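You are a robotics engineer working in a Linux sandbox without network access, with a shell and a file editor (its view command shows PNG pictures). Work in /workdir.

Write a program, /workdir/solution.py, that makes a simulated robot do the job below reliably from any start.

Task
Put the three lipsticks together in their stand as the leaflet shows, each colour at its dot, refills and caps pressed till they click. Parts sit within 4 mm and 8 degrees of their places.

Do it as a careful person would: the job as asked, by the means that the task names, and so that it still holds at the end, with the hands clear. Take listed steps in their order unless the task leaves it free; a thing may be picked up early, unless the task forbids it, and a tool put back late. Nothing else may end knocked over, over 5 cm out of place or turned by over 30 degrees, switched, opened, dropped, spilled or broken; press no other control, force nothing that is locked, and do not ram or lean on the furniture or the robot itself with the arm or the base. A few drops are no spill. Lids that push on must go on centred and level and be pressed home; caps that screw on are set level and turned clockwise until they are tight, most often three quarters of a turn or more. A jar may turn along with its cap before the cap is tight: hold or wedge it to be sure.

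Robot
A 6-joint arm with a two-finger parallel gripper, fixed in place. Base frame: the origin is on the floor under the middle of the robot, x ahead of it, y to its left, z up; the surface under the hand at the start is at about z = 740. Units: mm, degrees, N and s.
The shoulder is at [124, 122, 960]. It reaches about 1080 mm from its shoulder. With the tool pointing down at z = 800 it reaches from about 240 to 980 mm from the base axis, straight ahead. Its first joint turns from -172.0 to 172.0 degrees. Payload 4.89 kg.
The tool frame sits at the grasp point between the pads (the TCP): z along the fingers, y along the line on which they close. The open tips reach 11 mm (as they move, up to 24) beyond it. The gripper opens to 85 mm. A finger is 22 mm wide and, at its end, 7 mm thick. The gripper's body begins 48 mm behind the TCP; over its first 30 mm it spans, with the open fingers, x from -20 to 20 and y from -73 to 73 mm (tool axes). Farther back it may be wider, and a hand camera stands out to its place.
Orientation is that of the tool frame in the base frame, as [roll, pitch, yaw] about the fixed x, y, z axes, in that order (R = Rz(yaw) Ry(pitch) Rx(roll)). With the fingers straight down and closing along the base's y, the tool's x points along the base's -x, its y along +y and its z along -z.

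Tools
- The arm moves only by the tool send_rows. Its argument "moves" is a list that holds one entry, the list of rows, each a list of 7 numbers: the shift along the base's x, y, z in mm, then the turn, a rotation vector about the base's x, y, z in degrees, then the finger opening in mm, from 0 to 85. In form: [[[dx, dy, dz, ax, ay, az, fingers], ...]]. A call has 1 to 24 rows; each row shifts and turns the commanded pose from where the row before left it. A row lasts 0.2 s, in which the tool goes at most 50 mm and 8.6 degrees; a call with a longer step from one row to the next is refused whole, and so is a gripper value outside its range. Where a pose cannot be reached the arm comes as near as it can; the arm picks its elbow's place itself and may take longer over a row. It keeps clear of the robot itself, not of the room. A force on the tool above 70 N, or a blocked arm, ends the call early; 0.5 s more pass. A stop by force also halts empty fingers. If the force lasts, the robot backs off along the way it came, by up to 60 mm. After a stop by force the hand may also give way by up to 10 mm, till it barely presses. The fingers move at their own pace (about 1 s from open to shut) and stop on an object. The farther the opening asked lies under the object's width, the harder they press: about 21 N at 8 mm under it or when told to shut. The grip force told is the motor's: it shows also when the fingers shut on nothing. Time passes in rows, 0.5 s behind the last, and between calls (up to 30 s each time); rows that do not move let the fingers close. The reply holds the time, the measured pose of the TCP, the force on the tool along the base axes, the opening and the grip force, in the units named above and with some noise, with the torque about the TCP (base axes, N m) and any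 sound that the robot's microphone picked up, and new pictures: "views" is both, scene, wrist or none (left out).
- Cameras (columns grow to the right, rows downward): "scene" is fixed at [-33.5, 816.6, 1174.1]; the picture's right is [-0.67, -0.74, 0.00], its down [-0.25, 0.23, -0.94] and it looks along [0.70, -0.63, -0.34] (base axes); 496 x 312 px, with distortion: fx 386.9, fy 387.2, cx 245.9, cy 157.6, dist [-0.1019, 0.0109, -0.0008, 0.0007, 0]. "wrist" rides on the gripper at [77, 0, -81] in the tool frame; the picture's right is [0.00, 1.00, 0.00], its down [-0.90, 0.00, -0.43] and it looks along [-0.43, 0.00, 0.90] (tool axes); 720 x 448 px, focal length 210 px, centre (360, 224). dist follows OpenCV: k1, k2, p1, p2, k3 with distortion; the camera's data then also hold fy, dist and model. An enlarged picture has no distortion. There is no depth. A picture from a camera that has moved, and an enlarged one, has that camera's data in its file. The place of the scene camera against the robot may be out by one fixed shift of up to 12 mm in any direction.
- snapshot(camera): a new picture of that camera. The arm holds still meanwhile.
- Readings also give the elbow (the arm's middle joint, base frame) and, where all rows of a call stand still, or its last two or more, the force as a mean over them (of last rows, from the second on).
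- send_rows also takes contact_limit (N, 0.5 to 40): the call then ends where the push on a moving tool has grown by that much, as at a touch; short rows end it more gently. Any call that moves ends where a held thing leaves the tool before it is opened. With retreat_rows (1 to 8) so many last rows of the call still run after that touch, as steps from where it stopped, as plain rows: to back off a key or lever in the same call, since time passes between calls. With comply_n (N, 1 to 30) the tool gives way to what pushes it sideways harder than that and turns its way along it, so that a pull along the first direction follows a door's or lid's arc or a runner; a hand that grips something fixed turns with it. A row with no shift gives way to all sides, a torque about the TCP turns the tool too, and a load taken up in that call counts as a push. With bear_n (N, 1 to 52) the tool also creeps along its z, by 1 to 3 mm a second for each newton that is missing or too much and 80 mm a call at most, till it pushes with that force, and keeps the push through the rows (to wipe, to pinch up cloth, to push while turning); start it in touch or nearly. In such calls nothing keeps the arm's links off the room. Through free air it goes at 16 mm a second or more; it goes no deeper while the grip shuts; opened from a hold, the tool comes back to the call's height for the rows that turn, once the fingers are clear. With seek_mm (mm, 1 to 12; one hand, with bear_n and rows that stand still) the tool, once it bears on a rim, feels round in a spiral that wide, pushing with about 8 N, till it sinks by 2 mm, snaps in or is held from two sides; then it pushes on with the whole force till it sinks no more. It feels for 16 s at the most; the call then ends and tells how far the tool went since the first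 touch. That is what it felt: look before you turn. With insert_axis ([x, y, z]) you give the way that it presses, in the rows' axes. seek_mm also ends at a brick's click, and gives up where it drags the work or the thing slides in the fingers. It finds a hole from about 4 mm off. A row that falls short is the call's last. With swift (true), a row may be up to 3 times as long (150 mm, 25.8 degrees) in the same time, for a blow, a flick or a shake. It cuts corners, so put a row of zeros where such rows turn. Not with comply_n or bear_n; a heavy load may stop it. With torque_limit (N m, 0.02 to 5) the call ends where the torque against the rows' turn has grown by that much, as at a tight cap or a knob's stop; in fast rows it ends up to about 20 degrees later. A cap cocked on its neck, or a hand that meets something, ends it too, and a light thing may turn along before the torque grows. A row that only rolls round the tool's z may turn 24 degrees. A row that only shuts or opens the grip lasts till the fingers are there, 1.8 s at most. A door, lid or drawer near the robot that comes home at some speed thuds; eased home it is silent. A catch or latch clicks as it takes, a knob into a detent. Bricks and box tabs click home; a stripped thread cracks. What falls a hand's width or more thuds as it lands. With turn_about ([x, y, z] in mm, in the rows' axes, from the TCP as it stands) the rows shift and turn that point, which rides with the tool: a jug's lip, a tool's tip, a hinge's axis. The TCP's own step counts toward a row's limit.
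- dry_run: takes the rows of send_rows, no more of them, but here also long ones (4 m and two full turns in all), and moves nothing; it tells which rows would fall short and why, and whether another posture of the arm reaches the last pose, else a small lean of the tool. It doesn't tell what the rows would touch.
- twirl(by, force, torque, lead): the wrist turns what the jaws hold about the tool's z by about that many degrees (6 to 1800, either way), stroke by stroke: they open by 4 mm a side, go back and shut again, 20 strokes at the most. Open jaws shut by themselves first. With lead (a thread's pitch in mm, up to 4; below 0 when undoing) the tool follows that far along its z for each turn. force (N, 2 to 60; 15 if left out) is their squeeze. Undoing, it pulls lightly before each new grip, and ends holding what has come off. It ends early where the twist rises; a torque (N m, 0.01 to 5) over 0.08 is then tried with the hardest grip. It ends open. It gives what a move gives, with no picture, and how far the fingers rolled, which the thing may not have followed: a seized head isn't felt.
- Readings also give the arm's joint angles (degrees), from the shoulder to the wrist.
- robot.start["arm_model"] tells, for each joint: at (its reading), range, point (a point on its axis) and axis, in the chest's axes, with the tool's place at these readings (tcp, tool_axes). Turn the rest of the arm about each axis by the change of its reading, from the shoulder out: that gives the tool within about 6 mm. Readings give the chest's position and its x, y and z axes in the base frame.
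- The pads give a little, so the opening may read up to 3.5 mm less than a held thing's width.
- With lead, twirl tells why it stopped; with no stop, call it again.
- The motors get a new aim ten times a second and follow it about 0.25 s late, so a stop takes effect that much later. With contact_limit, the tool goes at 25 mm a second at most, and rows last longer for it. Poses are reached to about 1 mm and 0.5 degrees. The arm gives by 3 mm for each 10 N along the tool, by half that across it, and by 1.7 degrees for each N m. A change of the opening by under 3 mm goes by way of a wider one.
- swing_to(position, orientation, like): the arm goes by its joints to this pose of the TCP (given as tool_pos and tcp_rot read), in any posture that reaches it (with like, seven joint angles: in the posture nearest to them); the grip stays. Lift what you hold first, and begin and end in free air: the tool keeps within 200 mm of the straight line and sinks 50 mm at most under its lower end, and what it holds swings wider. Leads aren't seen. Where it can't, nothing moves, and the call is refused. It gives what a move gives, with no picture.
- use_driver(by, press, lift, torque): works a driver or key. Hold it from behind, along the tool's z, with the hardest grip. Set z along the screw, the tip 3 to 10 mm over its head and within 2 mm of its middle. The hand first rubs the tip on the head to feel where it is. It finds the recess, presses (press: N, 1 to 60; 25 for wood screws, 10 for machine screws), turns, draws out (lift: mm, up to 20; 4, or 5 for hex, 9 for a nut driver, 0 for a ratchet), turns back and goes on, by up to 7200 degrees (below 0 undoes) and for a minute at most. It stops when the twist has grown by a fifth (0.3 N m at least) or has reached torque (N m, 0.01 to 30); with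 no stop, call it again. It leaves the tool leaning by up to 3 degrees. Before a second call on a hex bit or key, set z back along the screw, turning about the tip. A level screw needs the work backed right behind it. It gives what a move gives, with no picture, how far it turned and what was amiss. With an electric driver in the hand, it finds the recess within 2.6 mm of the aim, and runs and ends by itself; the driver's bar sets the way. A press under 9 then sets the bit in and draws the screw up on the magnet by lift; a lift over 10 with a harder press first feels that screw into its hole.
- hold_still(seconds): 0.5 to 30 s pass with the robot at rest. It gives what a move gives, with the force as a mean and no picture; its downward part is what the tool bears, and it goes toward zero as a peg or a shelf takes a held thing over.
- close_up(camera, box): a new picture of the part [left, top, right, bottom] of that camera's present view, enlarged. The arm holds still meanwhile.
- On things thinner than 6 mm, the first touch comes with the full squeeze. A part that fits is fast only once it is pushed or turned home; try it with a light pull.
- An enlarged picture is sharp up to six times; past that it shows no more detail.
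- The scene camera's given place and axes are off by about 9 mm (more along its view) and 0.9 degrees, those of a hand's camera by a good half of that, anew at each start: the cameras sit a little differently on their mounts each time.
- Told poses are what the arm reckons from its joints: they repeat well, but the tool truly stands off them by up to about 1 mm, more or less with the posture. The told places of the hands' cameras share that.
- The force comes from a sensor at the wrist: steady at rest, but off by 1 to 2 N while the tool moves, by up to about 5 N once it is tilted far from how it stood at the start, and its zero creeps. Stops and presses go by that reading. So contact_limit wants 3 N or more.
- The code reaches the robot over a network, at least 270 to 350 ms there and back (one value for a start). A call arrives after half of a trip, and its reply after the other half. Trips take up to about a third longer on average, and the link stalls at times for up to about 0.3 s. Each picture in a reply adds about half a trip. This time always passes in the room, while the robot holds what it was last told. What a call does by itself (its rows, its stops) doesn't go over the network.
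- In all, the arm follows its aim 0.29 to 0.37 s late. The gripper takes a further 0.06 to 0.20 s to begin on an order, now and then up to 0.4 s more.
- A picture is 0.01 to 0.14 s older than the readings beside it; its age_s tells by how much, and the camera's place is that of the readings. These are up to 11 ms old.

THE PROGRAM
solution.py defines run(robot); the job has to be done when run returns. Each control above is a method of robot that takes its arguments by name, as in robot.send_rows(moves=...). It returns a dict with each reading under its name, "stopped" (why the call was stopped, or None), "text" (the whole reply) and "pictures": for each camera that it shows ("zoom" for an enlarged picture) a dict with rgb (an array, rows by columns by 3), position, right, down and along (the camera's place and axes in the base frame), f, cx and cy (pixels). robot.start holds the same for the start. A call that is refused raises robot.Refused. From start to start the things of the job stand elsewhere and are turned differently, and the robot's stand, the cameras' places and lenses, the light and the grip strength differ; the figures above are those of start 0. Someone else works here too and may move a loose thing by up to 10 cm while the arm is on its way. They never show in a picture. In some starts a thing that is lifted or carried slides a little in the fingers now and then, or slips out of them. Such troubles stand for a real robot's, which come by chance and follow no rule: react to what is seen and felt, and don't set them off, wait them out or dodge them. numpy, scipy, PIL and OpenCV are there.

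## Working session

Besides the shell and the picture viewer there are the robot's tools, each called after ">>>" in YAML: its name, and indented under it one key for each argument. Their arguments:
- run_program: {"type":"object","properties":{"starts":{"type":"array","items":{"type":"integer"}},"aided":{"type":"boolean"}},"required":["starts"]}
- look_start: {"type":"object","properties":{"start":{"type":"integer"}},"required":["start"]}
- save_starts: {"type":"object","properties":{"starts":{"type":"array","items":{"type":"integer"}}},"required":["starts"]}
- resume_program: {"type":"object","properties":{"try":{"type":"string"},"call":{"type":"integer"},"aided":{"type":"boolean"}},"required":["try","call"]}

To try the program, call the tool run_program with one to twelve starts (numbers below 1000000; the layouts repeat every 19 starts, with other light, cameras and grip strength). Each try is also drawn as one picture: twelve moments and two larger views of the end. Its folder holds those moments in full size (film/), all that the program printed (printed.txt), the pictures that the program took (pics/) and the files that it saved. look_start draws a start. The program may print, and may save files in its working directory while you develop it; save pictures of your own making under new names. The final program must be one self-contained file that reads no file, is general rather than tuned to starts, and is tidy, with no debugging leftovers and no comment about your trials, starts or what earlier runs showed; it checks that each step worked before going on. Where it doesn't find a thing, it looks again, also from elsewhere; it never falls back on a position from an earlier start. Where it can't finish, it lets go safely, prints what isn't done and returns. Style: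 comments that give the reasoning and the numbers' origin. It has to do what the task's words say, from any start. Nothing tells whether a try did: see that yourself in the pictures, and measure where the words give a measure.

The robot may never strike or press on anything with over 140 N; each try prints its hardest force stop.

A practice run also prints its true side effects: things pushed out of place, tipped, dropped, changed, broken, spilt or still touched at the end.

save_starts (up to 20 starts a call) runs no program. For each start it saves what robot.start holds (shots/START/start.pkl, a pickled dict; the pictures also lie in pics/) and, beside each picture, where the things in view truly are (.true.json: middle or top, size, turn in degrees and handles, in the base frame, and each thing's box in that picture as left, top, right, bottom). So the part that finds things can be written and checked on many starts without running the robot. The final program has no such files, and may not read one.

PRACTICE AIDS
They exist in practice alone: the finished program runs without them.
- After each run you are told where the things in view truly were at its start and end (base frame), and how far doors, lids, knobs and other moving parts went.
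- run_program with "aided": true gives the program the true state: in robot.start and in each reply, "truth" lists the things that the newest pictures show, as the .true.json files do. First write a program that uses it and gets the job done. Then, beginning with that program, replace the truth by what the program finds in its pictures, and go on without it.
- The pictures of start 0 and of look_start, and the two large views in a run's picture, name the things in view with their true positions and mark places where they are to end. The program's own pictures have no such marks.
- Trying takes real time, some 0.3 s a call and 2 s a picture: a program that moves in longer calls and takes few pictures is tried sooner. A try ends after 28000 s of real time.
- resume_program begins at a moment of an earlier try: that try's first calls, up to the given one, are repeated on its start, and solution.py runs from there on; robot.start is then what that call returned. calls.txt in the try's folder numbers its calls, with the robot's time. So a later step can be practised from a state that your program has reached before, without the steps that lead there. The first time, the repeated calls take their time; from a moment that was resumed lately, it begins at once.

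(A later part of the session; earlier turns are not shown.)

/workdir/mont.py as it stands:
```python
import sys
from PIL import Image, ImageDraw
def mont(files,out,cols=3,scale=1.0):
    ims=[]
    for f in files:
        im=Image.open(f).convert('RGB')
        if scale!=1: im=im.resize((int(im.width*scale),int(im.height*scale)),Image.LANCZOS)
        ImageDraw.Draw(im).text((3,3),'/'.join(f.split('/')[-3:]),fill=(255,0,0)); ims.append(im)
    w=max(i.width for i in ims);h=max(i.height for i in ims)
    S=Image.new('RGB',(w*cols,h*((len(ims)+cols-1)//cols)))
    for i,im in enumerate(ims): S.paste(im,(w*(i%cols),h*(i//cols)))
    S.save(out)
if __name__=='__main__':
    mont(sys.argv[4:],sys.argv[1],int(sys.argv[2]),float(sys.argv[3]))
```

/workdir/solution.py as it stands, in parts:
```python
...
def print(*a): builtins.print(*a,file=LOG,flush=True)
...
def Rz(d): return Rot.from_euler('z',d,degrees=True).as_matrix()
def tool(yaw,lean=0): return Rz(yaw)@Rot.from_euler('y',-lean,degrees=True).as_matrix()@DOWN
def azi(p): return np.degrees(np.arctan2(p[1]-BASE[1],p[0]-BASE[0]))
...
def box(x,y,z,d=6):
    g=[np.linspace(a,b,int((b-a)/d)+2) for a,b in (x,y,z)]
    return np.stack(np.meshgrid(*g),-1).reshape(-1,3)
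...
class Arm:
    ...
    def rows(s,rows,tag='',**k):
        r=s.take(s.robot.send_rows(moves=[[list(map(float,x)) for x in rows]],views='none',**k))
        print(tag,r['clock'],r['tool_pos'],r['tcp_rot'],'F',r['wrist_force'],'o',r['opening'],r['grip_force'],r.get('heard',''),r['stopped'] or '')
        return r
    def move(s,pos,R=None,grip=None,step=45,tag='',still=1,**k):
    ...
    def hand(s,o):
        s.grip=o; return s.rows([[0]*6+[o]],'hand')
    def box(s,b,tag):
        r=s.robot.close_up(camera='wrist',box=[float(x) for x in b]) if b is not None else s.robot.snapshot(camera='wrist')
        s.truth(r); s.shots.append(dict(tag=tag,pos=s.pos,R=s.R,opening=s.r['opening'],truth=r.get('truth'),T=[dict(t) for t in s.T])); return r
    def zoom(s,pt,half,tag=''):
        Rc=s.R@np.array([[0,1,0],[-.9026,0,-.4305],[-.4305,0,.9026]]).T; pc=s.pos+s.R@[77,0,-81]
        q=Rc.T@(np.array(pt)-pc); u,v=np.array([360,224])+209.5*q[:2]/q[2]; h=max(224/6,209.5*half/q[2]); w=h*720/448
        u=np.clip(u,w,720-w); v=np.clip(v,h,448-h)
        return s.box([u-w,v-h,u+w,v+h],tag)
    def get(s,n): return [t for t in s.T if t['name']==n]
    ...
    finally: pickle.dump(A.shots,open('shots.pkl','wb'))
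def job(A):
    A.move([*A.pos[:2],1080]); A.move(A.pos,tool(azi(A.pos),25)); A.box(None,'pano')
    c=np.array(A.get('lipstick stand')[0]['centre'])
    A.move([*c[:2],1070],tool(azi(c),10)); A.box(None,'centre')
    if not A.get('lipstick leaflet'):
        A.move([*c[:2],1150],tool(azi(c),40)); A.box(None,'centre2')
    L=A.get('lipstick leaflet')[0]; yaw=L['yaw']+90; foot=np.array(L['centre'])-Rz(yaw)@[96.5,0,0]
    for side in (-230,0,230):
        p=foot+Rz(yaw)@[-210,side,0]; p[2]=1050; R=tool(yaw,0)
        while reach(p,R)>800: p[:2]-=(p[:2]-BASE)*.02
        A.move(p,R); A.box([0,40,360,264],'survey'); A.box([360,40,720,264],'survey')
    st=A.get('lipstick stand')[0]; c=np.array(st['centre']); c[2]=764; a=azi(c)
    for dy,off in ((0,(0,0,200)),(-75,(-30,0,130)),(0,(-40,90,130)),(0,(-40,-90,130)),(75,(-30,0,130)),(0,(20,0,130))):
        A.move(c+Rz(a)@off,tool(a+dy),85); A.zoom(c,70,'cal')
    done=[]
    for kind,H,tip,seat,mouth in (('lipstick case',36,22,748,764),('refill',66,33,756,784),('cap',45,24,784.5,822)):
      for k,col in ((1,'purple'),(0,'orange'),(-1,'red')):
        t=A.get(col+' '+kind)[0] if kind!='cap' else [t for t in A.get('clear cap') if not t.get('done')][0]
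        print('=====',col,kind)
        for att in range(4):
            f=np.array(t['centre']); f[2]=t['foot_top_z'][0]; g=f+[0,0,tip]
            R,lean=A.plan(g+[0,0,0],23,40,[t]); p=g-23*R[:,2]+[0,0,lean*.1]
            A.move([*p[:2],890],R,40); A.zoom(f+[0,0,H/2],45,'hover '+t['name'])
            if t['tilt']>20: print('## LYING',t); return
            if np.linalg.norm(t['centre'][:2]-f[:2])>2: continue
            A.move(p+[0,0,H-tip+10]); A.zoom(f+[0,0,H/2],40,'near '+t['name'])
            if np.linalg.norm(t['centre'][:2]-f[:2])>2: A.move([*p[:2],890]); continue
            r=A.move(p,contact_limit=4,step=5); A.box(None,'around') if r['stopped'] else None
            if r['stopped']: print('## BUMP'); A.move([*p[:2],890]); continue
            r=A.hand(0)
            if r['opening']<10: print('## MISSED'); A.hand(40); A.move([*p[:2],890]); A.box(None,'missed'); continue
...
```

>>> run_program:
  starts: [0,3,4,5,6,10,14,17]
  aided: true

```text
start 0: the program crashed; ended at 10 s after 7 calls; force stops 0; side effects: none; picture: runs/008_start0/film.png
truly, at the start (base frame, mm): lipstick stand middle [524.0, 246.0, 752.0], turned 24.0 degrees; red lipstick case middle [581.0, -105.0, 758.0], turned 40.0 degrees; orange lipstick case middle [523.0, 93.0, 758.0], turned 169.0 degrees; purple lipstick case middle [763.0, 189.0, 758.0], turned 153.0 degrees; red refill middle [719.0, 534.0, 777.0], turned 82.0 degrees; clear cap middle [508.0, 502.0, 762.0], turned 15.0 degrees; orange refill middle [711.0, 474.0, 777.0], turned 82.0 degrees; clear cap middle [509.0, 404.0, 762.0], turned 75.0 degrees; purple refill middle [727.0, 593.0, 777.0], turned 82.0 degrees; clear cap middle [688.0, 39.0, 766.0], turned -105.0 degrees; lipstick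 case tray middle [647.0, 37.0, 745.0], turned -84.0 degrees
truly, at the end (base frame, mm): lipstick stand middle [524.0, 246.0, 752.0], turned 24.0 degrees; red lipstick case middle [581.0, -105.0, 758.0], turned 40.0 degrees; orange lipstick case middle [523.0, 93.0, 758.0], turned 169.0 degrees; purple lipstick case middle [763.0, 189.0, 758.0], turned 153.0 degrees; red refill middle [719.0, 534.0, 777.0], turned 82.0 degrees; clear cap middle [508.0, 502.0, 762.0], turned 15.0 degrees; orange refill middle [711.0, 474.0, 777.0], turned 82.0 degrees; clear cap middle [509.0, 404.0, 762.0], turned 75.0 degrees; purple refill middle [727.0, 593.0, 777.0], turned 82.0 degrees; clear cap middle [688.0, 39.0, 766.0], turned -105.0 degrees
Traceback (most recent call last):
  File "solution.py", line 84, in run
    try: job(A)
         ~~~^^^
  File "solution.py", line 92, in job
    L=A.get('lipstick leaflet')[0]; yaw=L['yaw']+90; foot=np.array(L['centre'])-Rz(yaw)@[96.5,0,0]
      ~~~~~~~~~~~~~~~~~~~~~~~~~^^^
IndexError: list index out of range

start 3: the program ran to its end; ended at 283 s after 172 calls; force stops 0; side effects: none; picture: runs/008_start3/film.png
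truly, at the start (base frame, mm): lipstick stand middle [609.0, -99.0, 752.0], turned -4.0 degrees; red lipstick case middle [467.0, -90.0, 758.0], turned -141.0 degrees; orange lipstick case middle [473.0, -397.0, 758.0], turned -129.0 degrees; purple lipstick case middle [460.0, -284.0, 758.0], turned 154.0 degrees; red refill middle [635.0, 112.0, 777.0], turned 90.0 degrees; clear cap middle [689.0, 225.0, 762.0], turned 84.0 degrees; orange refill middle [635.0, 52.0, 777.0], turned 90.0 degrees; clear cap middle [577.0, 61.0, 766.0], turned 72.0 degrees; purple refill middle [635.0, 172.0, 777.0], turned 90.0 degrees; clear cap middle [651.0, -361.0, 766.0], turned -76.0 degrees; refill tray middle [595.0, 112.0, 751.0], turned -90.0 degrees
truly, at the end (base frame, mm): lipstick stand middle [609.0, -99.0, 752.0], turned -4.0 degrees; red lipstick case middle [555.0, -91.0, 766.0], turned -121.0 degrees; orange lipstick case middle [609.0, -94.0, 766.0], turned -93.0 degrees; purple lipstick case middle [664.0, -98.0, 766.0], turned -179.0 degrees; red refill middle [555.0, -91.0, 789.0], turned 69.0 degrees; clear cap middle [664.0, -98.0, 807.0], turned 56.0 degrees; orange refill middle [609.0, -94.0, 789.0], turned 30.0 degrees; clear cap middle [609.0, -94.0, 807.0], turned 56.0 degrees; purple refill middle [664.0, -98.0, 789.0], turned 35.0 degrees; clear cap middle [555.0, -91.0, 807.0], turned -55.0 degrees; lipstick leaflet middle [850.0, -36.0, 873.0], turned -81.0 degrees; refill tray middle [595.0, 112.0, 751.0], turned -90.0 degrees; lipstick case tray middle [605.0, -359.0, 745.0], turned -86.0 degrees

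start 4: the program ran to its end; ended at 273 s after 172 calls; force stops 0; side effects: none; picture: runs/008_start4/film.png
truly, at the start (base frame, mm): lipstick stand middle [656.0, 220.0, 752.0], turned -95.0 degrees; red lipstick case middle [614.0, -139.0, 758.0], turned 151.0 degrees; orange lipstick case middle [660.0, -77.0, 762.0], turned 19.0 degrees; purple lipstick case middle [543.0, 284.0, 758.0], turned 131.0 degrees; red refill middle [685.0, 462.0, 777.0], turned 90.0 degrees; clear cap middle [519.0, 484.0, 762.0], turned -62.0 degrees; orange refill middle [685.0, 402.0, 777.0], turned 90.0 degrees; clear cap middle [643.0, 403.0, 766.0], turned 28.0 degrees; purple refill middle [685.0, 522.0, 777.0], turned 90.0 degrees; clear cap middle [684.0, 48.0, 766.0], turned -56.0 degrees
truly, at the end (base frame, mm): lipstick stand middle [656.0, 220.0, 752.0], turned -95.0 degrees; red lipstick case middle [666.0, 275.0, 766.0], turned -156.0 degrees; orange lipstick case middle [660.0, 220.0, 766.0], turned 29.0 degrees; purple lipstick case middle [656.0, 164.0, 766.0], turned 116.0 degrees; red refill middle [666.0, 275.0, 789.0], turned 108.0 degrees; clear cap middle [656.0, 164.0, 807.0], turned -93.0 degrees; orange refill middle [660.0, 220.0, 789.0], turned -178.0 degrees; clear cap middle [660.0, 220.0, 807.0], turned -2.0 degrees; purple refill middle [656.0, 164.0, 789.0], turned 35.0 degrees; clear cap middle [666.0, 275.0, 807.0], turned -37.0 degrees; lipstick leaflet middle [890.0, 283.0, 873.0], turned -103.0 degrees; lipstick case tray middle [645.0, 2.0, 745.0], turned -90.0 degrees; refill tray middle [645.0, 462.0, 751.0], turned -90.0 degrees

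start 5: the program ran to its end; ended at 273 s after 172 calls; force stops 0; side effects: none; picture: runs/008_start5/film.png
truly, at the start (base frame, mm): lipstick stand middle [667.0, 345.0, 752.0], turned -104.0 degrees; red lipstick case middle [551.0, 382.0, 758.0], turned -52.0 degrees; orange lipstick case middle [758.0, 391.0, 758.0], turned -53.0 degrees; purple lipstick case middle [779.0, 76.0, 758.0], turned 150.0 degrees; red refill middle [703.0, 560.0, 777.0], turned 91.0 degrees; clear cap middle [531.0, 615.0, 762.0], turned -158.0 degrees; orange refill middle [704.0, 500.0, 777.0], turned 91.0 degrees; clear cap middle [649.0, 482.0, 766.0], turned 88.0 degrees; purple refill middle [701.0, 620.0, 777.0], turned 91.0 degrees; clear cap middle [640.0, 61.0, 766.0], turned 82.0 degrees; lipstick case tray middle [604.0, 60.0, 745.0], turned -83.0 degrees
truly, at the end (base frame, mm): lipstick stand middle [667.0, 345.0, 752.0], turned -104.0 degrees; red lipstick case middle [684.0, 397.0, 766.0], turned -57.0 degrees; orange lipstick case middle [672.0, 344.0, 766.0], turned -53.0 degrees; purple lipstick case middle [659.0, 290.0, 766.0], turned 169.0 degrees; red refill middle [684.0, 397.0, 789.0], turned 82.0 degrees; clear cap middle [659.0, 290.0, 807.0], turned 176.0 degrees; orange refill middle [672.0, 344.0, 789.0], turned 83.0 degrees; clear cap middle [672.0, 344.0, 807.0], turned 77.0 degrees; purple refill middle [659.0, 290.0, 789.0], turned 73.0 degrees; clear cap middle [684.0, 397.0, 807.0], turned 108.0 degrees; lipstick leaflet middle [896.0, 371.0, 873.0], turned -92.0 degrees; refill tray middle [663.0, 559.0, 751.0], turned -89.0 degrees; lipstick case tray middle [604.0, 60.0, 745.0], turned -83.0 degrees

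start 6: the program ran to its end; ended at 289 s after 172 calls; force stops 0; side effects: none; picture: runs/008_start6/film.png
truly, at the start (base frame, mm): lipstick stand middle [469.0, 520.0, 752.0], turned -103.0 degrees; red lipstick case middle [857.0, 593.0, 758.0], turned -155.0 degrees; orange lipstick case middle [327.0, 528.0, 758.0], turned -37.0 degrees; purple lipstick case middle [755.0, 621.0, 762.0], turned -5.0 degrees; red refill middle [143.0, 637.0, 777.0], turned 178.0 degrees; clear cap middle [108.0, 591.0, 766.0], turned -111.0 degrees; orange refill middle [203.0, 634.0, 777.0], turned 178.0 degrees; clear cap middle [275.0, 487.0, 762.0], turned -109.0 degrees; purple refill middle [83.0, 639.0, 777.0], turned 178.0 degrees; clear cap middle [591.0, 720.0, 762.0], turned 95.0 degrees; refill tray middle [142.0, 597.0, 751.0], turned -2.0 degrees
truly, at the end (base frame, mm): lipstick stand middle [469.0, 520.0, 752.0], turned -103.0 degrees; red lipstick case middle [486.0, 573.0, 766.0], turned -139.0 degrees; orange lipstick case middle [473.0, 519.0, 766.0], turned -49.0 degrees; purple lipstick case middle [461.0, 466.0, 766.0], turned 3.0 degrees; red refill middle [486.0, 573.0, 789.0], turned 149.0 degrees; clear cap middle [461.0, 466.0, 807.0], turned -147.0 degrees; orange refill middle [473.0, 519.0, 789.0], turned -164.0 degrees; clear cap middle [473.0, 519.0, 807.0], turned -123.0 degrees; purple refill middle [461.0, 466.0, 789.0], turned 94.0 degrees; clear cap middle [486.0, 573.0, 807.0], turned 139.0 degrees; lipstick case tray middle [670.0, 582.0, 745.0], turned -1.0 degrees; lipstick leaflet middle [334.0, 826.0, 873.0], turned -4.0 degrees; refill tray middle [142.0, 597.0, 751.0], turned -2.0 degrees

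start 10: the program ran to its end; ended at 260 s after 172 calls; force stops 0; side effects: none; picture: runs/008_start10/film.png
truly, at the start (base frame, mm): lipstick stand middle [451.0, 473.0, 752.0], turned -134.0 degrees; red lipstick case middle [602.0, 549.0, 758.0], turned 8.0 degrees; orange lipstick case middle [687.0, 189.0, 758.0], turned -150.0 degrees; purple lipstick case middle [499.0, 594.0, 758.0], turned -29.0 degrees; red refill middle [370.0, 740.0, 777.0], turned 135.0 degrees; clear cap middle [284.0, 723.0, 766.0], turned 74.0 degrees; orange refill middle [412.0, 698.0, 777.0], turned 135.0 degrees; clear cap middle [284.0, 630.0, 762.0], turned -83.0 degrees; purple refill middle [327.0, 783.0, 777.0], turned 135.0 degrees; clear cap middle [700.0, 334.0, 766.0], turned -170.0 degrees; refill tray middle [342.0, 712.0, 751.0], turned -45.0 degrees; lipstick leaflet middle [670.0, 720.0, 873.0], turned -37.0 degrees; lipstick case tray middle [637.0, 363.0, 745.0], turned -42.0 degrees
truly, at the end (base frame, mm): lipstick stand middle [451.0, 473.0, 752.0], turned -134.0 degrees; red lipstick case middle [493.0, 510.0, 766.0], turned 16.0 degrees; orange lipstick case middle [455.0, 470.0, 766.0], turned -111.0 degrees; purple lipstick case middle [417.0, 430.0, 766.0], turned -20.0 degrees; red refill middle [493.0, 510.0, 789.0], turned 117.0 degrees; clear cap middle [417.0, 430.0, 807.0], turned 53.0 degrees; orange refill middle [455.0, 470.0, 789.0], turned 92.0 degrees; clear cap middle [455.0, 470.0, 807.0], turned -103.0 degrees; purple refill middle [417.0, 430.0, 789.0], turned 99.0 degrees; clear cap middle [493.0, 510.0, 807.0], turned -148.0 degrees; lipstick case tray middle [637.0, 363.0, 745.0], turned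 -42.0 degrees; refill tray middle [341.0, 712.0, 751.0], turned -45.0 degrees; lipstick leaflet middle [670.0, 720.0, 873.0], turned -37.0 degrees

start 14: the program ran to its end; ended at 292 s after 172 calls; force stops 0; side effects: none; picture: runs/008_start14/film.png
truly, at the start (base frame, mm): lipstick stand middle [682.0, -29.0, 752.0], turned 160.0 degrees; red lipstick case middle [637.0, -393.0, 758.0], turned -167.0 degrees; orange lipstick case middle [589.0, 65.0, 758.0], turned -71.0 degrees; purple lipstick case middle [764.0, -163.0, 762.0], turned -43.0 degrees; red refill middle [718.0, 262.0, 777.0], turned 101.0 degrees; clear cap middle [667.0, 293.0, 766.0], turned 165.0 degrees; orange refill middle [729.0, 203.0, 777.0], turned 101.0 degrees; clear cap middle [677.0, 199.0, 766.0], turned -53.0 degrees; purple refill middle [707.0, 321.0, 777.0], turned 101.0 degrees; clear cap middle [831.0, -296.0, 762.0], turned -159.0 degrees
truly, at the end (base frame, mm): lipstick stand middle [682.0, -29.0, 752.0], turned 160.0 degrees; red lipstick case middle [732.0, -51.0, 766.0], turned -137.0 degrees; orange lipstick case middle [680.0, -33.0, 766.0], turned -71.0 degrees; purple lipstick case middle [628.0, -15.0, 766.0], turned -21.0 degrees; red refill middle [732.0, -51.0, 789.0], turned 75.0 degrees; clear cap middle [628.0, -15.0, 807.0], turned 138.0 degrees; orange refill middle [680.0, -33.0, 789.0], turned 141.0 degrees; clear cap middle [680.0, -33.0, 807.0], turned -74.0 degrees; clear cap middle [732.0, -51.0, 807.0], turned -142.0 degrees; lipstick leaflet middle [949.0, -6.0, 873.0], turned -81.0 degrees; lipstick case tray middle [695.0, -247.0, 745.0], turned -90.0 degrees; refill tray middle [679.0, 255.0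, 751.0], turned -79.0 degrees

start 17: the program ran to its end; ended at 276 s after 172 calls; force stops 0; side effects: none; picture: runs/008_start17/film.png
truly, at the start (base frame, mm): lipstick stand middle [613.0, 334.0, 752.0], turned -79.0 degrees; red lipstick case middle [491.0, 335.0, 758.0], turned 39.0 degrees; orange lipstick case middle [499.0, 74.0, 758.0], turned 168.0 degrees; purple lipstick case middle [657.0, 51.0, 762.0], turned -18.0 degrees; red refill middle [632.0, 559.0, 777.0], turned 92.0 degrees; clear cap middle [573.0, 727.0, 762.0], turned 54.0 degrees; orange refill middle [634.0, 499.0, 777.0], turned 92.0 degrees; clear cap middle [586.0, 586.0, 766.0], turned -116.0 degrees; purple refill middle [629.0, 619.0, 777.0], turned 92.0 degrees; clear cap middle [729.0, 61.0, 762.0], turned -77.0 degrees; refill tray middle [592.0, 557.0, 751.0], turned -88.0 degrees
truly, at the end (base frame, mm): lipstick stand middle [613.0, 334.0, 752.0], turned -79.0 degrees; red lipstick case middle [607.0, 389.0, 766.0], turned 52.0 degrees; orange lipstick case middle [618.0, 335.0, 766.0], turned -154.0 degrees; purple lipstick case middle [628.0, 281.0, 766.0], turned 4.0 degrees; red refill middle [607.0, 389.0, 789.0], turned 143.0 degrees; clear cap middle [628.0, 281.0, 807.0], turned 25.0 degrees; orange refill middle [618.0, 335.0, 789.0], turned 97.0 degrees; clear cap middle [618.0, 335.0, 807.0], turned -119.0 degrees; purple refill middle [628.0, 281.0, 789.0], turned 56.0 degrees; clear cap middle [607.0, 389.0, 807.0], turned -31.0 degrees; lipstick leaflet middle [819.0, 436.0, 873.0], turned -84.0 degrees; refill tray middle [591.0, 557.0, 751.0], turned -88.0 degrees; lipstick case tray middle [595.0, 102.0, 745.0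], turned -90.0 degrees
```

```bash
cd /workdir && ls runs/008_start3; grep '##' runs/008*/log.txt | grep -v result; grep -h '## result' runs/008*/log.txt | awk '{k=$4" "$NF; a[k]=a[k]" "$(NF-1)} END{for(k in a)print k":"a[k]}'; grep -h 'in hand' runs/008*/log.txt | sort | awk '{print $NF}' | sort | uniq -c;  grep -h '^plan' runs/008*/log.txt | tr -d '[]' | sort -k2 -n | head -8; grep -h '^hand' runs/008*/log.txt | awk '{print $(NF-1)}' | sort -n | uniq -c | tr '\n' ';'; python3 -c "
import pickle
for s in pickle.load(open('runs/008_start14/shots.pkl','rb'))[-4:]:
    print(s['tag'],[(t['name'],t['centre']) for t in s['truth'] if 'refill' in t['name']])"
```

```text
calls.txt
film
film.png
log.txt
pics
printed.txt
shots.pkl
solution.py
runs/008_start14/log.txt:## SLID [-0.7  1.2 -0.6] 2
refill snap: -0.1 0.5 -0.1 0.1 0.2 -0.3 0.2 -0.1 0.2 1.5 0.0 0.2 -0.0 -0.0 -0.1 0.2 -0.0 -0.1 -0.1 -0.1 -0.2
cap snap: 0.0 -0.7 -0.4 -0.3 -0.4 -0.5 -0.4 -0.5 -0.4 0.9 -0.6 -0.1 -0.4 -0.5 -0.4 -0.7 -0.3 -0.4 -0.3 -0.2 -0.1
lipstick None: 14.3 14.2 -0.2 14.8 0.1 -0.3 -0.0 -0.0 -0.0 -0.1 -0.1 13.1 -0.2 0.1 0.0 0.0 0.0 -0.1 -0.6 -0.3 -0.3
     36 0
     26 1
      1 2
plan  7.4  0.  25. 
plan   9.8 -75.    0. 
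plan 10.1  0.  10. 
plan 11.8  0.   0. 
plan 11.8  0.   0. 
plan  12. -15.   0.
plan 12.  0.  0.
plan 12.  0.  0.
      3 15.1;      5 15.5;     13 15.6;      2 20.4;      2 20.5;      1 20.8;      2 21.1;      2 21.2;      3 21.3;      3 21.5;     13 21.6;      6 21.9;      2 22.0;      6 22.1;      3 35.5;      3 35.6;      1 35.7;      8 35.9;     18 36.0;      4 36.3;     17 36.4;      7 36.5;      1 36.7;      1 36.8;near clear cap [('red refill', [732.0, -52.0, 789.0]), ('orange refill', [680.0, -33.0, 789.0]), ('purple refill', [628.0, -15.0, 789.0])]
over clear cap [('red refill', [732.0, -52.0, 789.0]), ('orange refill', [680.0, -33.0, 789.0]), ('purple refill', [628.0, -15.0, 789.0]), ('refill tray', [679.0, 255.0, 751.0])]
done clear cap [('red refill', [732.0, -51.0, 789.0]), ('orange refill', [680.0, -33.0, 789.0]), ('purple refill', [628.0, -15.0, 789.0]), ('refill tray', [679.0, 255.0, 751.0])]
end [('red refill', [732.0, -51.0, 789.0]), ('orange refill', [680.0, -33.0, 789.0]), ('purple refill', [628.0, -15.0, 789.0]), ('refill tray', [679.0, 255.0, 751.0])]
```

```bash
cd /workdir && cat > data.py <<'E'
import pickle, glob, json, numpy as np, os
from PIL import Image
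def pic(f):
    p=json.load(open(f[:-4]+'.json')); p={k:(np.array(v) if isinstance(v,list) else v) for k,v in p.items()}
    p['rgb']=np.array(Image.open(f).convert('RGB')); p['file']=f; return p
def load(run):
    S=pickle.load(open(run+'/shots.pkl','rb'))
    F=[f for f in sorted(glob.glob(run+'/pics/*.png')) if not os.path.basename(f).startswith('000')]
    assert len(F)==len(S),(len(F),len(S))
    for s,f in zip(S,F): s['file']=f
    return S
RUNS=[r for r in sorted(glob.glob('runs/00[78]_start*')) if not r.endswith('start0')]
E
python3 - <<'E'
from data import *
from mont import mont
fs=[]
for r in RUNS:
    S=load(r); fs+= [S[0]['file']]
mont(fs,'v/a.png',3,.7)
fs=[]
for r in ('runs/007_start2','runs/008_start17'):
    S=load(r); fs+= [s['file'] for s in S if s['tag']=='survey']
mont(fs,'v/b.png',4,.55)
E
```

```text
(no output)
```

View /workdir/v/a.png

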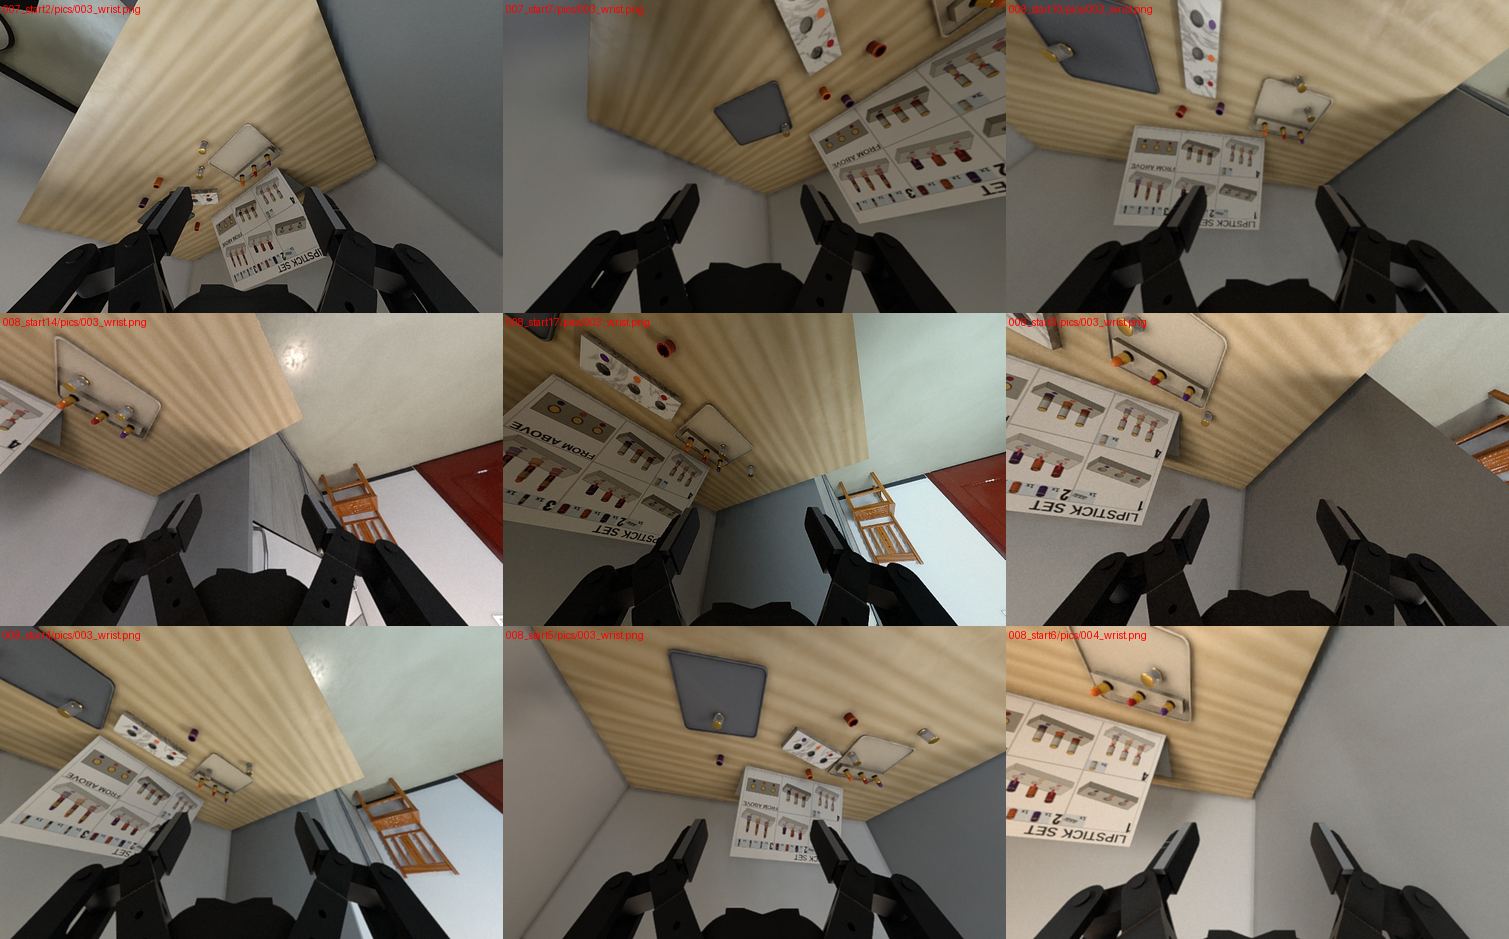

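View /workdir/v/b.png

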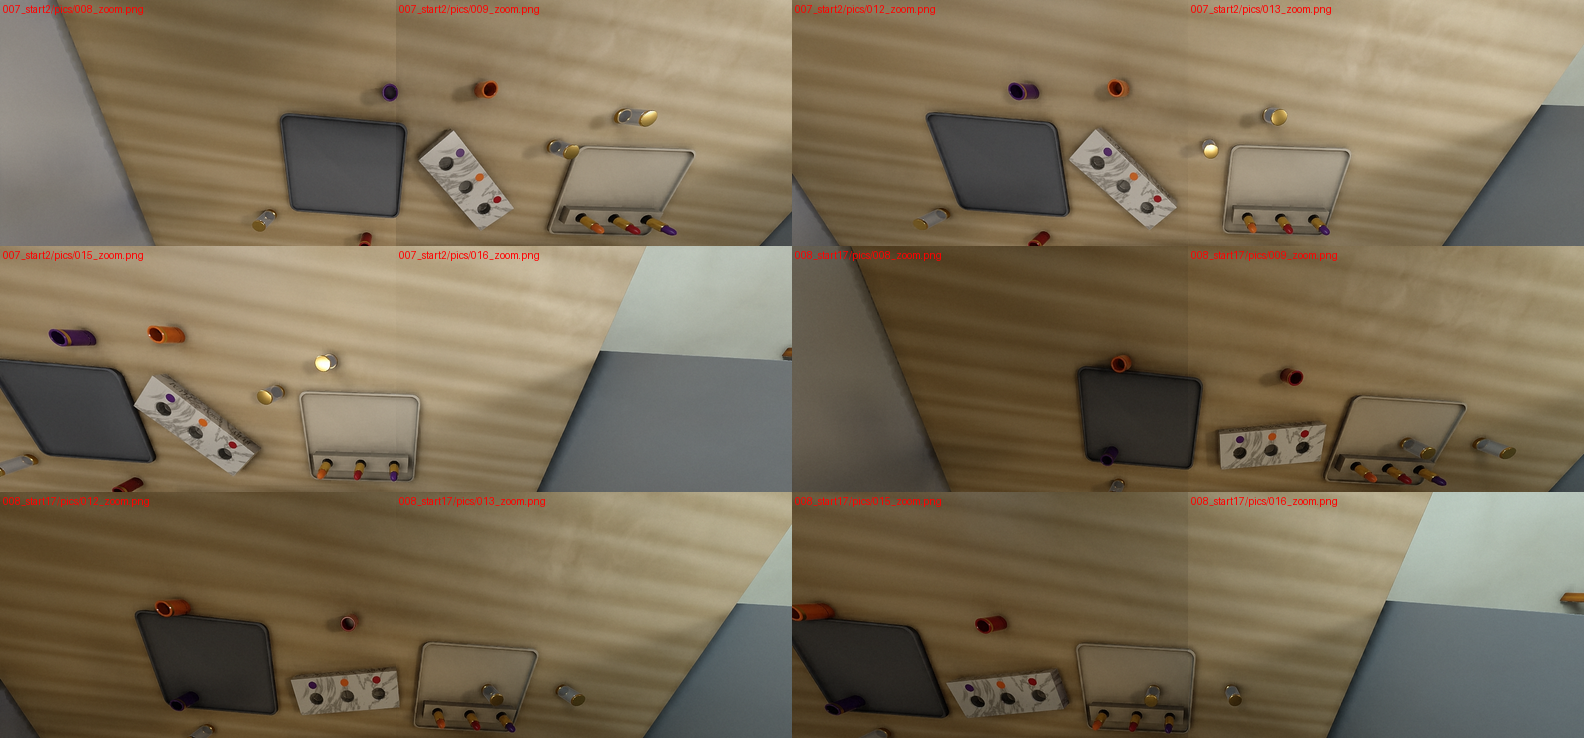

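>>> save_starts:
  starts: [19,20,21,22,23,24,25,26,27,28,29,30,31,32,33,34,35,36,37,38]

```text
shots/19: start.pkl, pics/000_scene.true.json, pics/000_wrist.true.json
shots/20: start.pkl, pics/000_scene.true.json, pics/000_wrist.true.json
shots/21: start.pkl, pics/000_scene.true.json, pics/000_wrist.true.json
shots/22: start.pkl, pics/000_scene.true.json, pics/000_wrist.true.json
shots/23: start.pkl, pics/000_scene.true.json, pics/000_wrist.true.json
shots/24: start.pkl, pics/000_scene.true.json, pics/000_wrist.true.json
shots/25: start.pkl, pics/000_scene.true.json, pics/000_wrist.true.json
shots/26: start.pkl, pics/000_scene.true.json, pics/000_wrist.true.json
shots/27: start.pkl, pics/000_scene.true.json, pics/000_wrist.true.json
shots/28: start.pkl, pics/000_scene.true.json, pics/000_wrist.true.json
shots/29: start.pkl, pics/000_scene.true.json, pics/000_wrist.true.json
shots/30: start.pkl, pics/000_scene.true.json, pics/000_wrist.true.json
shots/31: start.pkl, pics/000_scene.true.json, pics/000_wrist.true.json
shots/32: start.pkl, pics/000_scene.true.json, pics/000_wrist.true.json
shots/33: start.pkl, pics/000_scene.true.json, pics/000_wrist.true.json
shots/34: start.pkl, pics/000_scene.true.json, pics/000_wrist.true.json
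shots/35: start.pkl, pics/000_scene.true.json, pics/000_wrist.true.json
shots/36: start.pkl, pics/000_scene.true.json, pics/000_wrist.true.json
shots/37: start.pkl, pics/000_scene.true.json, pics/000_wrist.true.json
shots/38: start.pkl, pics/000_scene.true.json, pics/000_wrist.true.json
```

>>> save_starts:
  starts: [39,40,41,42,43,44,45,46,47,48,49,50,51,52,53,54,55,56,57,58]

```text
shots/39: start.pkl, pics/000_scene.true.json, pics/000_wrist.true.json
shots/40: start.pkl, pics/000_scene.true.json, pics/000_wrist.true.json
shots/41: start.pkl, pics/000_scene.true.json, pics/000_wrist.true.json
shots/42: start.pkl, pics/000_scene.true.json, pics/000_wrist.true.json
shots/43: start.pkl, pics/000_scene.true.json, pics/000_wrist.true.json
shots/44: start.pkl, pics/000_scene.true.json, pics/000_wrist.true.json
shots/45: start.pkl, pics/000_scene.true.json, pics/000_wrist.true.json
shots/46: start.pkl, pics/000_scene.true.json, pics/000_wrist.true.json
shots/47: start.pkl, pics/000_scene.true.json, pics/000_wrist.true.json
shots/48: start.pkl, pics/000_scene.true.json, pics/000_wrist.true.json
shots/49: start.pkl, pics/000_scene.true.json, pics/000_wrist.true.json
shots/50: start.pkl, pics/000_scene.true.json, pics/000_wrist.true.json
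shots/51: start.pkl, pics/000_scene.true.json, pics/000_wrist.true.json
shots/52: start.pkl, pics/000_scene.true.json, pics/000_wrist.true.json
shots/53: start.pkl, pics/000_scene.true.json, pics/000_wrist.true.json
shots/54: start.pkl, pics/000_scene.true.json, pics/000_wrist.true.json
shots/55: start.pkl, pics/000_scene.true.json, pics/000_wrist.true.json
shots/56: start.pkl, pics/000_scene.true.json, pics/000_wrist.true.json
shots/57: start.pkl, pics/000_scene.true.json, pics/000_wrist.true.json
shots/58: start.pkl, pics/000_scene.true.json, pics/000_wrist.true.json
```

>>> save_starts:
  starts: [59,60,61,62,63,64,65,66,67,68,69,70,71,72,73,74,75,76,77,78]

```text
shots/59: start.pkl, pics/000_scene.true.json, pics/000_wrist.true.json
shots/60: start.pkl, pics/000_scene.true.json, pics/000_wrist.true.json
shots/61: start.pkl, pics/000_scene.true.json, pics/000_wrist.true.json
shots/62: start.pkl, pics/000_scene.true.json, pics/000_wrist.true.json
shots/63: start.pkl, pics/000_scene.true.json, pics/000_wrist.true.json
shots/64: start.pkl, pics/000_scene.true.json, pics/000_wrist.true.json
shots/65: start.pkl, pics/000_scene.true.json, pics/000_wrist.true.json
shots/66: start.pkl, pics/000_scene.true.json, pics/000_wrist.true.json
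shots/67: start.pkl, pics/000_scene.true.json, pics/000_wrist.true.json
shots/68: start.pkl, pics/000_scene.true.json, pics/000_wrist.true.json
shots/69: start.pkl, pics/000_scene.true.json, pics/000_wrist.true.json
shots/70: start.pkl, pics/000_scene.true.json, pics/000_wrist.true.json
shots/71: start.pkl, pics/000_scene.true.json, pics/000_wrist.true.json
shots/72: start.pkl, pics/000_scene.true.json, pics/000_wrist.true.json
shots/73: start.pkl, pics/000_scene.true.json, pics/000_wrist.true.json
shots/74: start.pkl, pics/000_scene.true.json, pics/000_wrist.true.json
shots/75: start.pkl, pics/000_scene.true.json, pics/000_wrist.true.json
shots/76: start.pkl, pics/000_scene.true.json, pics/000_wrist.true.json
shots/77: start.pkl, pics/000_scene.true.json, pics/000_wrist.true.json
shots/78: start.pkl, pics/000_scene.true.json, pics/000_wrist.true.json
```

```bash
cd /workdir && python3 - <<'E'
import pickle,numpy as np,cv2,json
from PIL import Image, ImageDraw
from scipy import ndimage as ndi
ims=[]
for s in range(19,79,2):
    d=pickle.load(open(f'shots/{s}/start.pkl','rb'))
    im=Image.fromarray(d['pictures']['scene']['rgb']).resize((298,187)); ImageDraw.Draw(im).text((5,5),str(s),fill='red'); ims.append(im)
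S=Image.new('RGB',(298*5,187*6))
for i,im in enumerate(ims): S.paste(im,(298*(i%5),187*(i//5)))
S.save('v/a.png')
for cam in ('scene','wrist'):
  out=[]
  for s in range(79):
    d=pickle.load(open(f'shots/{s}/start.pkl','rb')); p=d['pictures'][cam]
    L=np.log(cv2.GaussianBlur(p['rgb'],(0,0),1.5).astype(float)+4); a=L[...,0]-L[...,1]; b=L[...,1]-L[...,2]
    ok=(p['rgb'].max(2)>50)
    m=ok&(a+b>np.percentile((a+b)[ok],85)-.1)
    out.append((np.median(a[m]),np.median(b[m]),np.median(p['rgb'][...,1][m])))
  out=np.array(out); print(cam,np.percentile(out,[0,5,50,95,100],axis=0).round(2))
for s in (0,19,38,57,76,2,21,40,59):
    d=pickle.load(open(f'shots/{s}/start.pkl','rb')); print(s,d['tool_pos'],d['pictures']['scene']['position'],d['pictures']['wrist']['f'],[ (t['centre'],t['yaw']) for t in json.load(open(f'shots/{s}/pics/000_scene.true.json'))['things'] if 'stand' in t['name']])
E
```

```text
scene [[-2.00e-02  1.80e-01  7.60e+01]
 [ 8.00e-02  2.10e-01  8.78e+01]
 [ 1.50e-01  2.80e-01  1.30e+02]
 [ 2.20e-01  3.80e-01  1.66e+02]
 [ 2.70e-01  4.50e-01  1.97e+02]]
wrist [[4.000e-02 2.000e-01 6.800e+01]
 [9.000e-02 2.200e-01 8.190e+01]
 [1.600e-01 3.000e-01 1.220e+02]
 [2.100e-01 4.100e-01 1.635e+02]
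 [2.300e-01 4.700e-01 1.870e+02]]
0 [500.8, -79.6, 1024.0] [ -33.5  816.6 1174.1] 209.5 [([524.0, 246.0, 752.0], 24.0)]
19 [541.9, -110.3, 1038.7] [ 120.2 1263.1 1390.6] 209.5 [([524.0, 246.0, 752.0], 24.0)]
38 [544.6, 132.6, 1087.8] [ 172.3  931.6 1255.6] 209.5 [([524.0, 246.0, 752.0], 24.0)]
57 [533.9, 171.2, 1015.1] [  12.4  894.9 1046.9] 209.5 [([524.0, 246.0, 752.0], 24.0)]
76 [563.6, 80.1, 989.6] [  41.5  907.2 1094.9] 209.5 [([524.0, 246.0, 752.0], 24.0)]
2 [-16.6, 458.1, 1058.4] [-680.1  -37.4 1318.2] 209.5 [([388.0, 640.0, 752.0], -42.0)]
21 [-153.8, 448.4, 1043.0] [-396.4  -82.3 1189.8] 209.5 [([388.0, 640.0, 752.0], -42.0)]
40 [447.5, 236.7, 1072.6] [-434.3  262.2 1060.1] 209.5 [([387.0, 640.0, 752.0], -42.0)]
59 [-111.2, 430.5, 1072.5] [-442.9   25.9 1160.8] 209.5 [([388.0, 640.0, 752.0], -42.0)]
```

View /workdir/v/a.png

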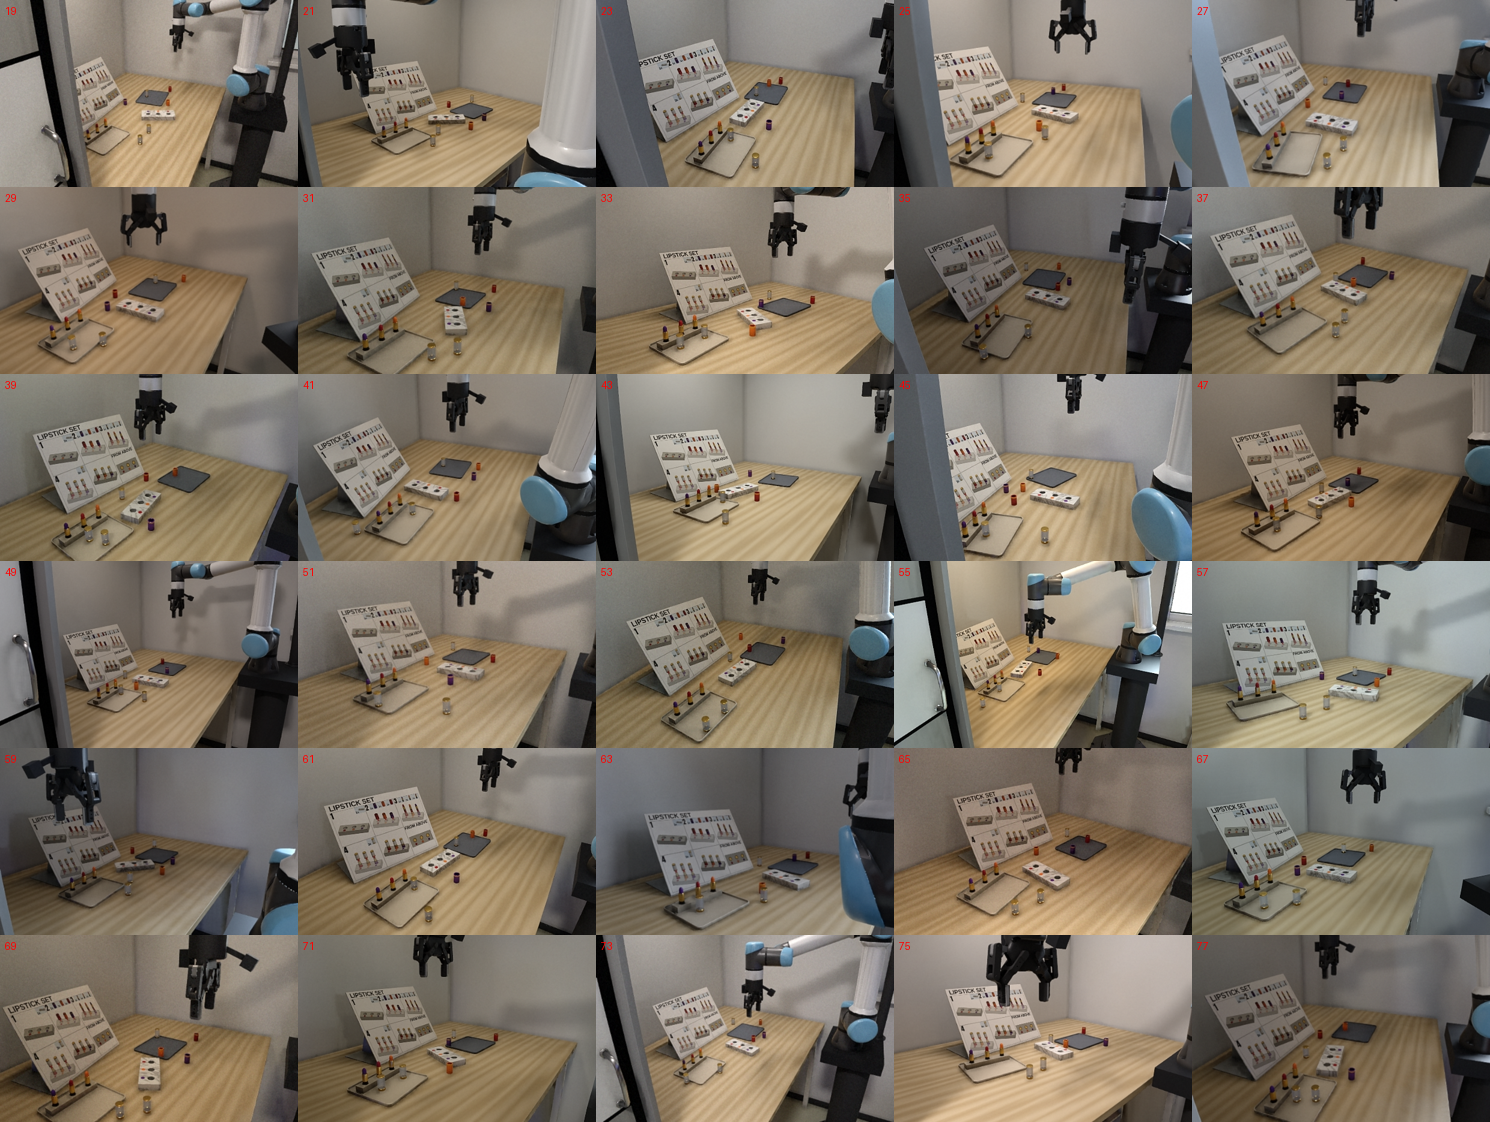

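```bash
cd /workdir && cat > t.py <<'E'
import pickle,numpy as np,cv2,json
from scipy import ndimage as ndi
from PIL import Image
def ortho(p,img,z,G):
    R=np.array([p['right'],p['down'],p['along']]); q=(np.dstack([G,np.full(G.shape[:2],z)])-p['position'])@R.T
    ok=q[...,2]>20; n=q[...,:2]/np.maximum(q[...,2:],20)
    r2=(n**2).sum(-1,keepdims=True)
    if 'dist' in p: ok&=r2[...,0]<1; n=n*(1+p['dist'][0]*r2+p['dist'][1]*r2**2)
    uv=(n*p['f']+[p['cx'],p['cy']]).astype(np.float32); uv[~ok]=-9
    return cv2.remap(img,uv[...,0],uv[...,1],cv2.INTER_LINEAR)
xs=np.arange(-1100,1200,8.); G=np.dstack(np.meshgrid(xs,xs,indexing='ij'))
errs=[];ims=[]
for s in range(79):
    d=pickle.load(open(f'shots/{s}/start.pkl','rb'))
    T=[t for t in json.load(open(f'shots/{s%19}/pics/000_scene.true.json'))['things'] if 'tray' not in t['name'] and 'leaf' not in t['name']]
    st=[t for t in T if 'stand' in t['name']][0]['centre'][:2]
    M=[];e=[]
    for cam in ('scene','wrist'):
        p=d['pictures'][cam]
        im=cv2.GaussianBlur(p['rgb'].astype(np.float32),(0,0),1); L=np.log(im+4); a=L[...,0]-L[...,1]; b=L[...,1]-L[...,2]
        ok=im.max(2)>45
        m=ok&(a+b>np.percentile((a+b)[ok],85)-.1); a0,b0=np.median(a[m]),np.median(b[m])
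        wood=ok&(np.abs(a-a0)<.08)&(np.abs(b-b0)<.14)
        W=ortho(p,wood.astype(np.float32),745,G)>.5
        W=ndi.binary_opening(W,iterations=1)
        lab,n=ndi.label(W); sz=np.bincount(lab.ravel()); sz[0]=0; W=(sz>sz.max()*.1)[lab]
        closed=ndi.distance_transform_edt(ndi.distance_transform_edt(~W)<=15)>17
        gaud=ortho(p,(ok&((a-a0>.25)|(b-b0<-.6))).astype(np.float32),745,G)
        th=(closed&~W)*(ortho(p,ok.astype(np.float32),745,G)>.5)
        dens=ndi.gaussian_filter(th.astype(float),25); M.append(dens)
        e.append(G.reshape(-1,2)[dens.argmax()]-st)
        if s<12: ims.append(np.dstack([W*100,th*255,closed*100]).astype(np.uint8))
    c=G.reshape(-1,2)[(M[0]+M[1]).argmax()]; e.append(c-st); errs.append(np.linalg.norm(e,axis=1))
errs=np.array(errs); print(np.percentile(errs,[50,90,97,100],axis=0).round()); print(np.argsort(-errs[:,2])[:8],np.sort(-errs[:,2])[:8].round())
Image.fromarray(np.vstack([np.hstack(ims[i:i+6]) for i in range(0,12,6)])).save('v/a.png')
E
python3 t.py
```

```text
[[157. 152. 145.]
 [242. 193. 191.]
 [272. 267. 212.]
 [586. 304. 276.]]
[32 46 24 34 72 70 22 50] [-276. -260. -213. -211. -209. -209. -193. -193.]
```

```bash
cd /workdir && cp solution.py exp2.py && python3 - <<'E'
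s=open('exp2.py').read()
s=s[:s.index('def job(A):')]+'''def job(A):
    st=A.get('lipstick stand')[0]; c=np.array(st['centre']); c[2]=764; a=azi(c)
    for dy,off in ((0,(0,0,200)),(-75,(-30,0,130)),(0,(-40,90,130)),(0,(-40,-90,130)),(75,(-30,0,130)),(0,(20,0,130))):
        A.move(c+Rz(a)@off,tool(a+dy),85); A.zoom(c,70,'cal')
    for p,yaw,z in (([478,273],0,758),([541,410],0,766),([635,472],-45,785)):
        p=np.array([*p,z])
        A.move(p+[0,0,150],tool(yaw,0)); A.zoom(p,30,'top')
        q=p+Rz(yaw)@[-45,0,0]; q[2]=880; A.move(q,tool(yaw,35)); q[2]=z+35; A.move(q); A.zoom(p,30,'side'); q[2]=900; A.move(q)
    A.move([500,100,880],tool(0))
    rng=np.random.default_rng(0)
    for i in range(4): A.rows([[0,0,0,0,0,0,85]],'zero')
    for d in ([.3,0,0],[.3,0,0],[.3,0,0],[-.3,0,0],[-.3,0,0],[0,.5,0],[0,.5,0],[0,-.5,0],[0,0,-1],[0,0,-1],[0,0,1]):
        p=A.pos.copy(); A.rows([[*d,0,0,0,85],[0]*6+[85]],'small'); print('##',d,np.round(A.pos-p,1))
    for i in range(3):
        p=A.pos.copy(); A.rows([[0,0,-15,0,0,0,85],[0]*6+[85]],'small'); print('## down',np.round(A.pos-p,1))
        p=A.pos.copy(); A.rows([[0,0,-3,0,0,0,85]]*5+[[0]*6+[85]],'small',contact_limit=5); print('## down slow',np.round(A.pos-p,1))
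        p=A.pos.copy(); A.rows([[0,0,30,0,0,0,85],[0]*6+[85]],'small'); print('## up',np.round(A.pos-p,1))
    for name,k,tip,to in (('purple refill',0,33,(480,100)),('purple lipstick case',0,22,(480,40)),('clear cap',1,24,(450,170)),('red lipstick case',0,22,(690,100)),('clear cap',0,24,(560,420)),('red refill',0,33,(500,330))):
        t=A.get(name)[k]; f=np.array(t['centre']); f[2]=t['foot_top_z'][0]; p=f+[0,0,tip+23]
        A.move([*p[:2],890],tool(0),40); A.move(p); A.hand(0); A.move([*p[:2],890]); A.move([*to,890]); A.zoom(A.pos-[0,0,28],35,'held '+name)
        A.hand(60); A.move([*to,980],None,85); A.move([*to,980]); A.box([180,60,540,284],'dropped')
    A.move([560,200,1050]); A.box([0,40,360,264],'survey'); r=A.box([360,40,720,264],'survey'); r=A.box(None,'survey'); print('##',[(t['name'],t['centre'],t['tilt'],t['yaw']) for t in r['truth']])
'''
open('solution.py','w').write(s)
E
```

```text
(no output)
```

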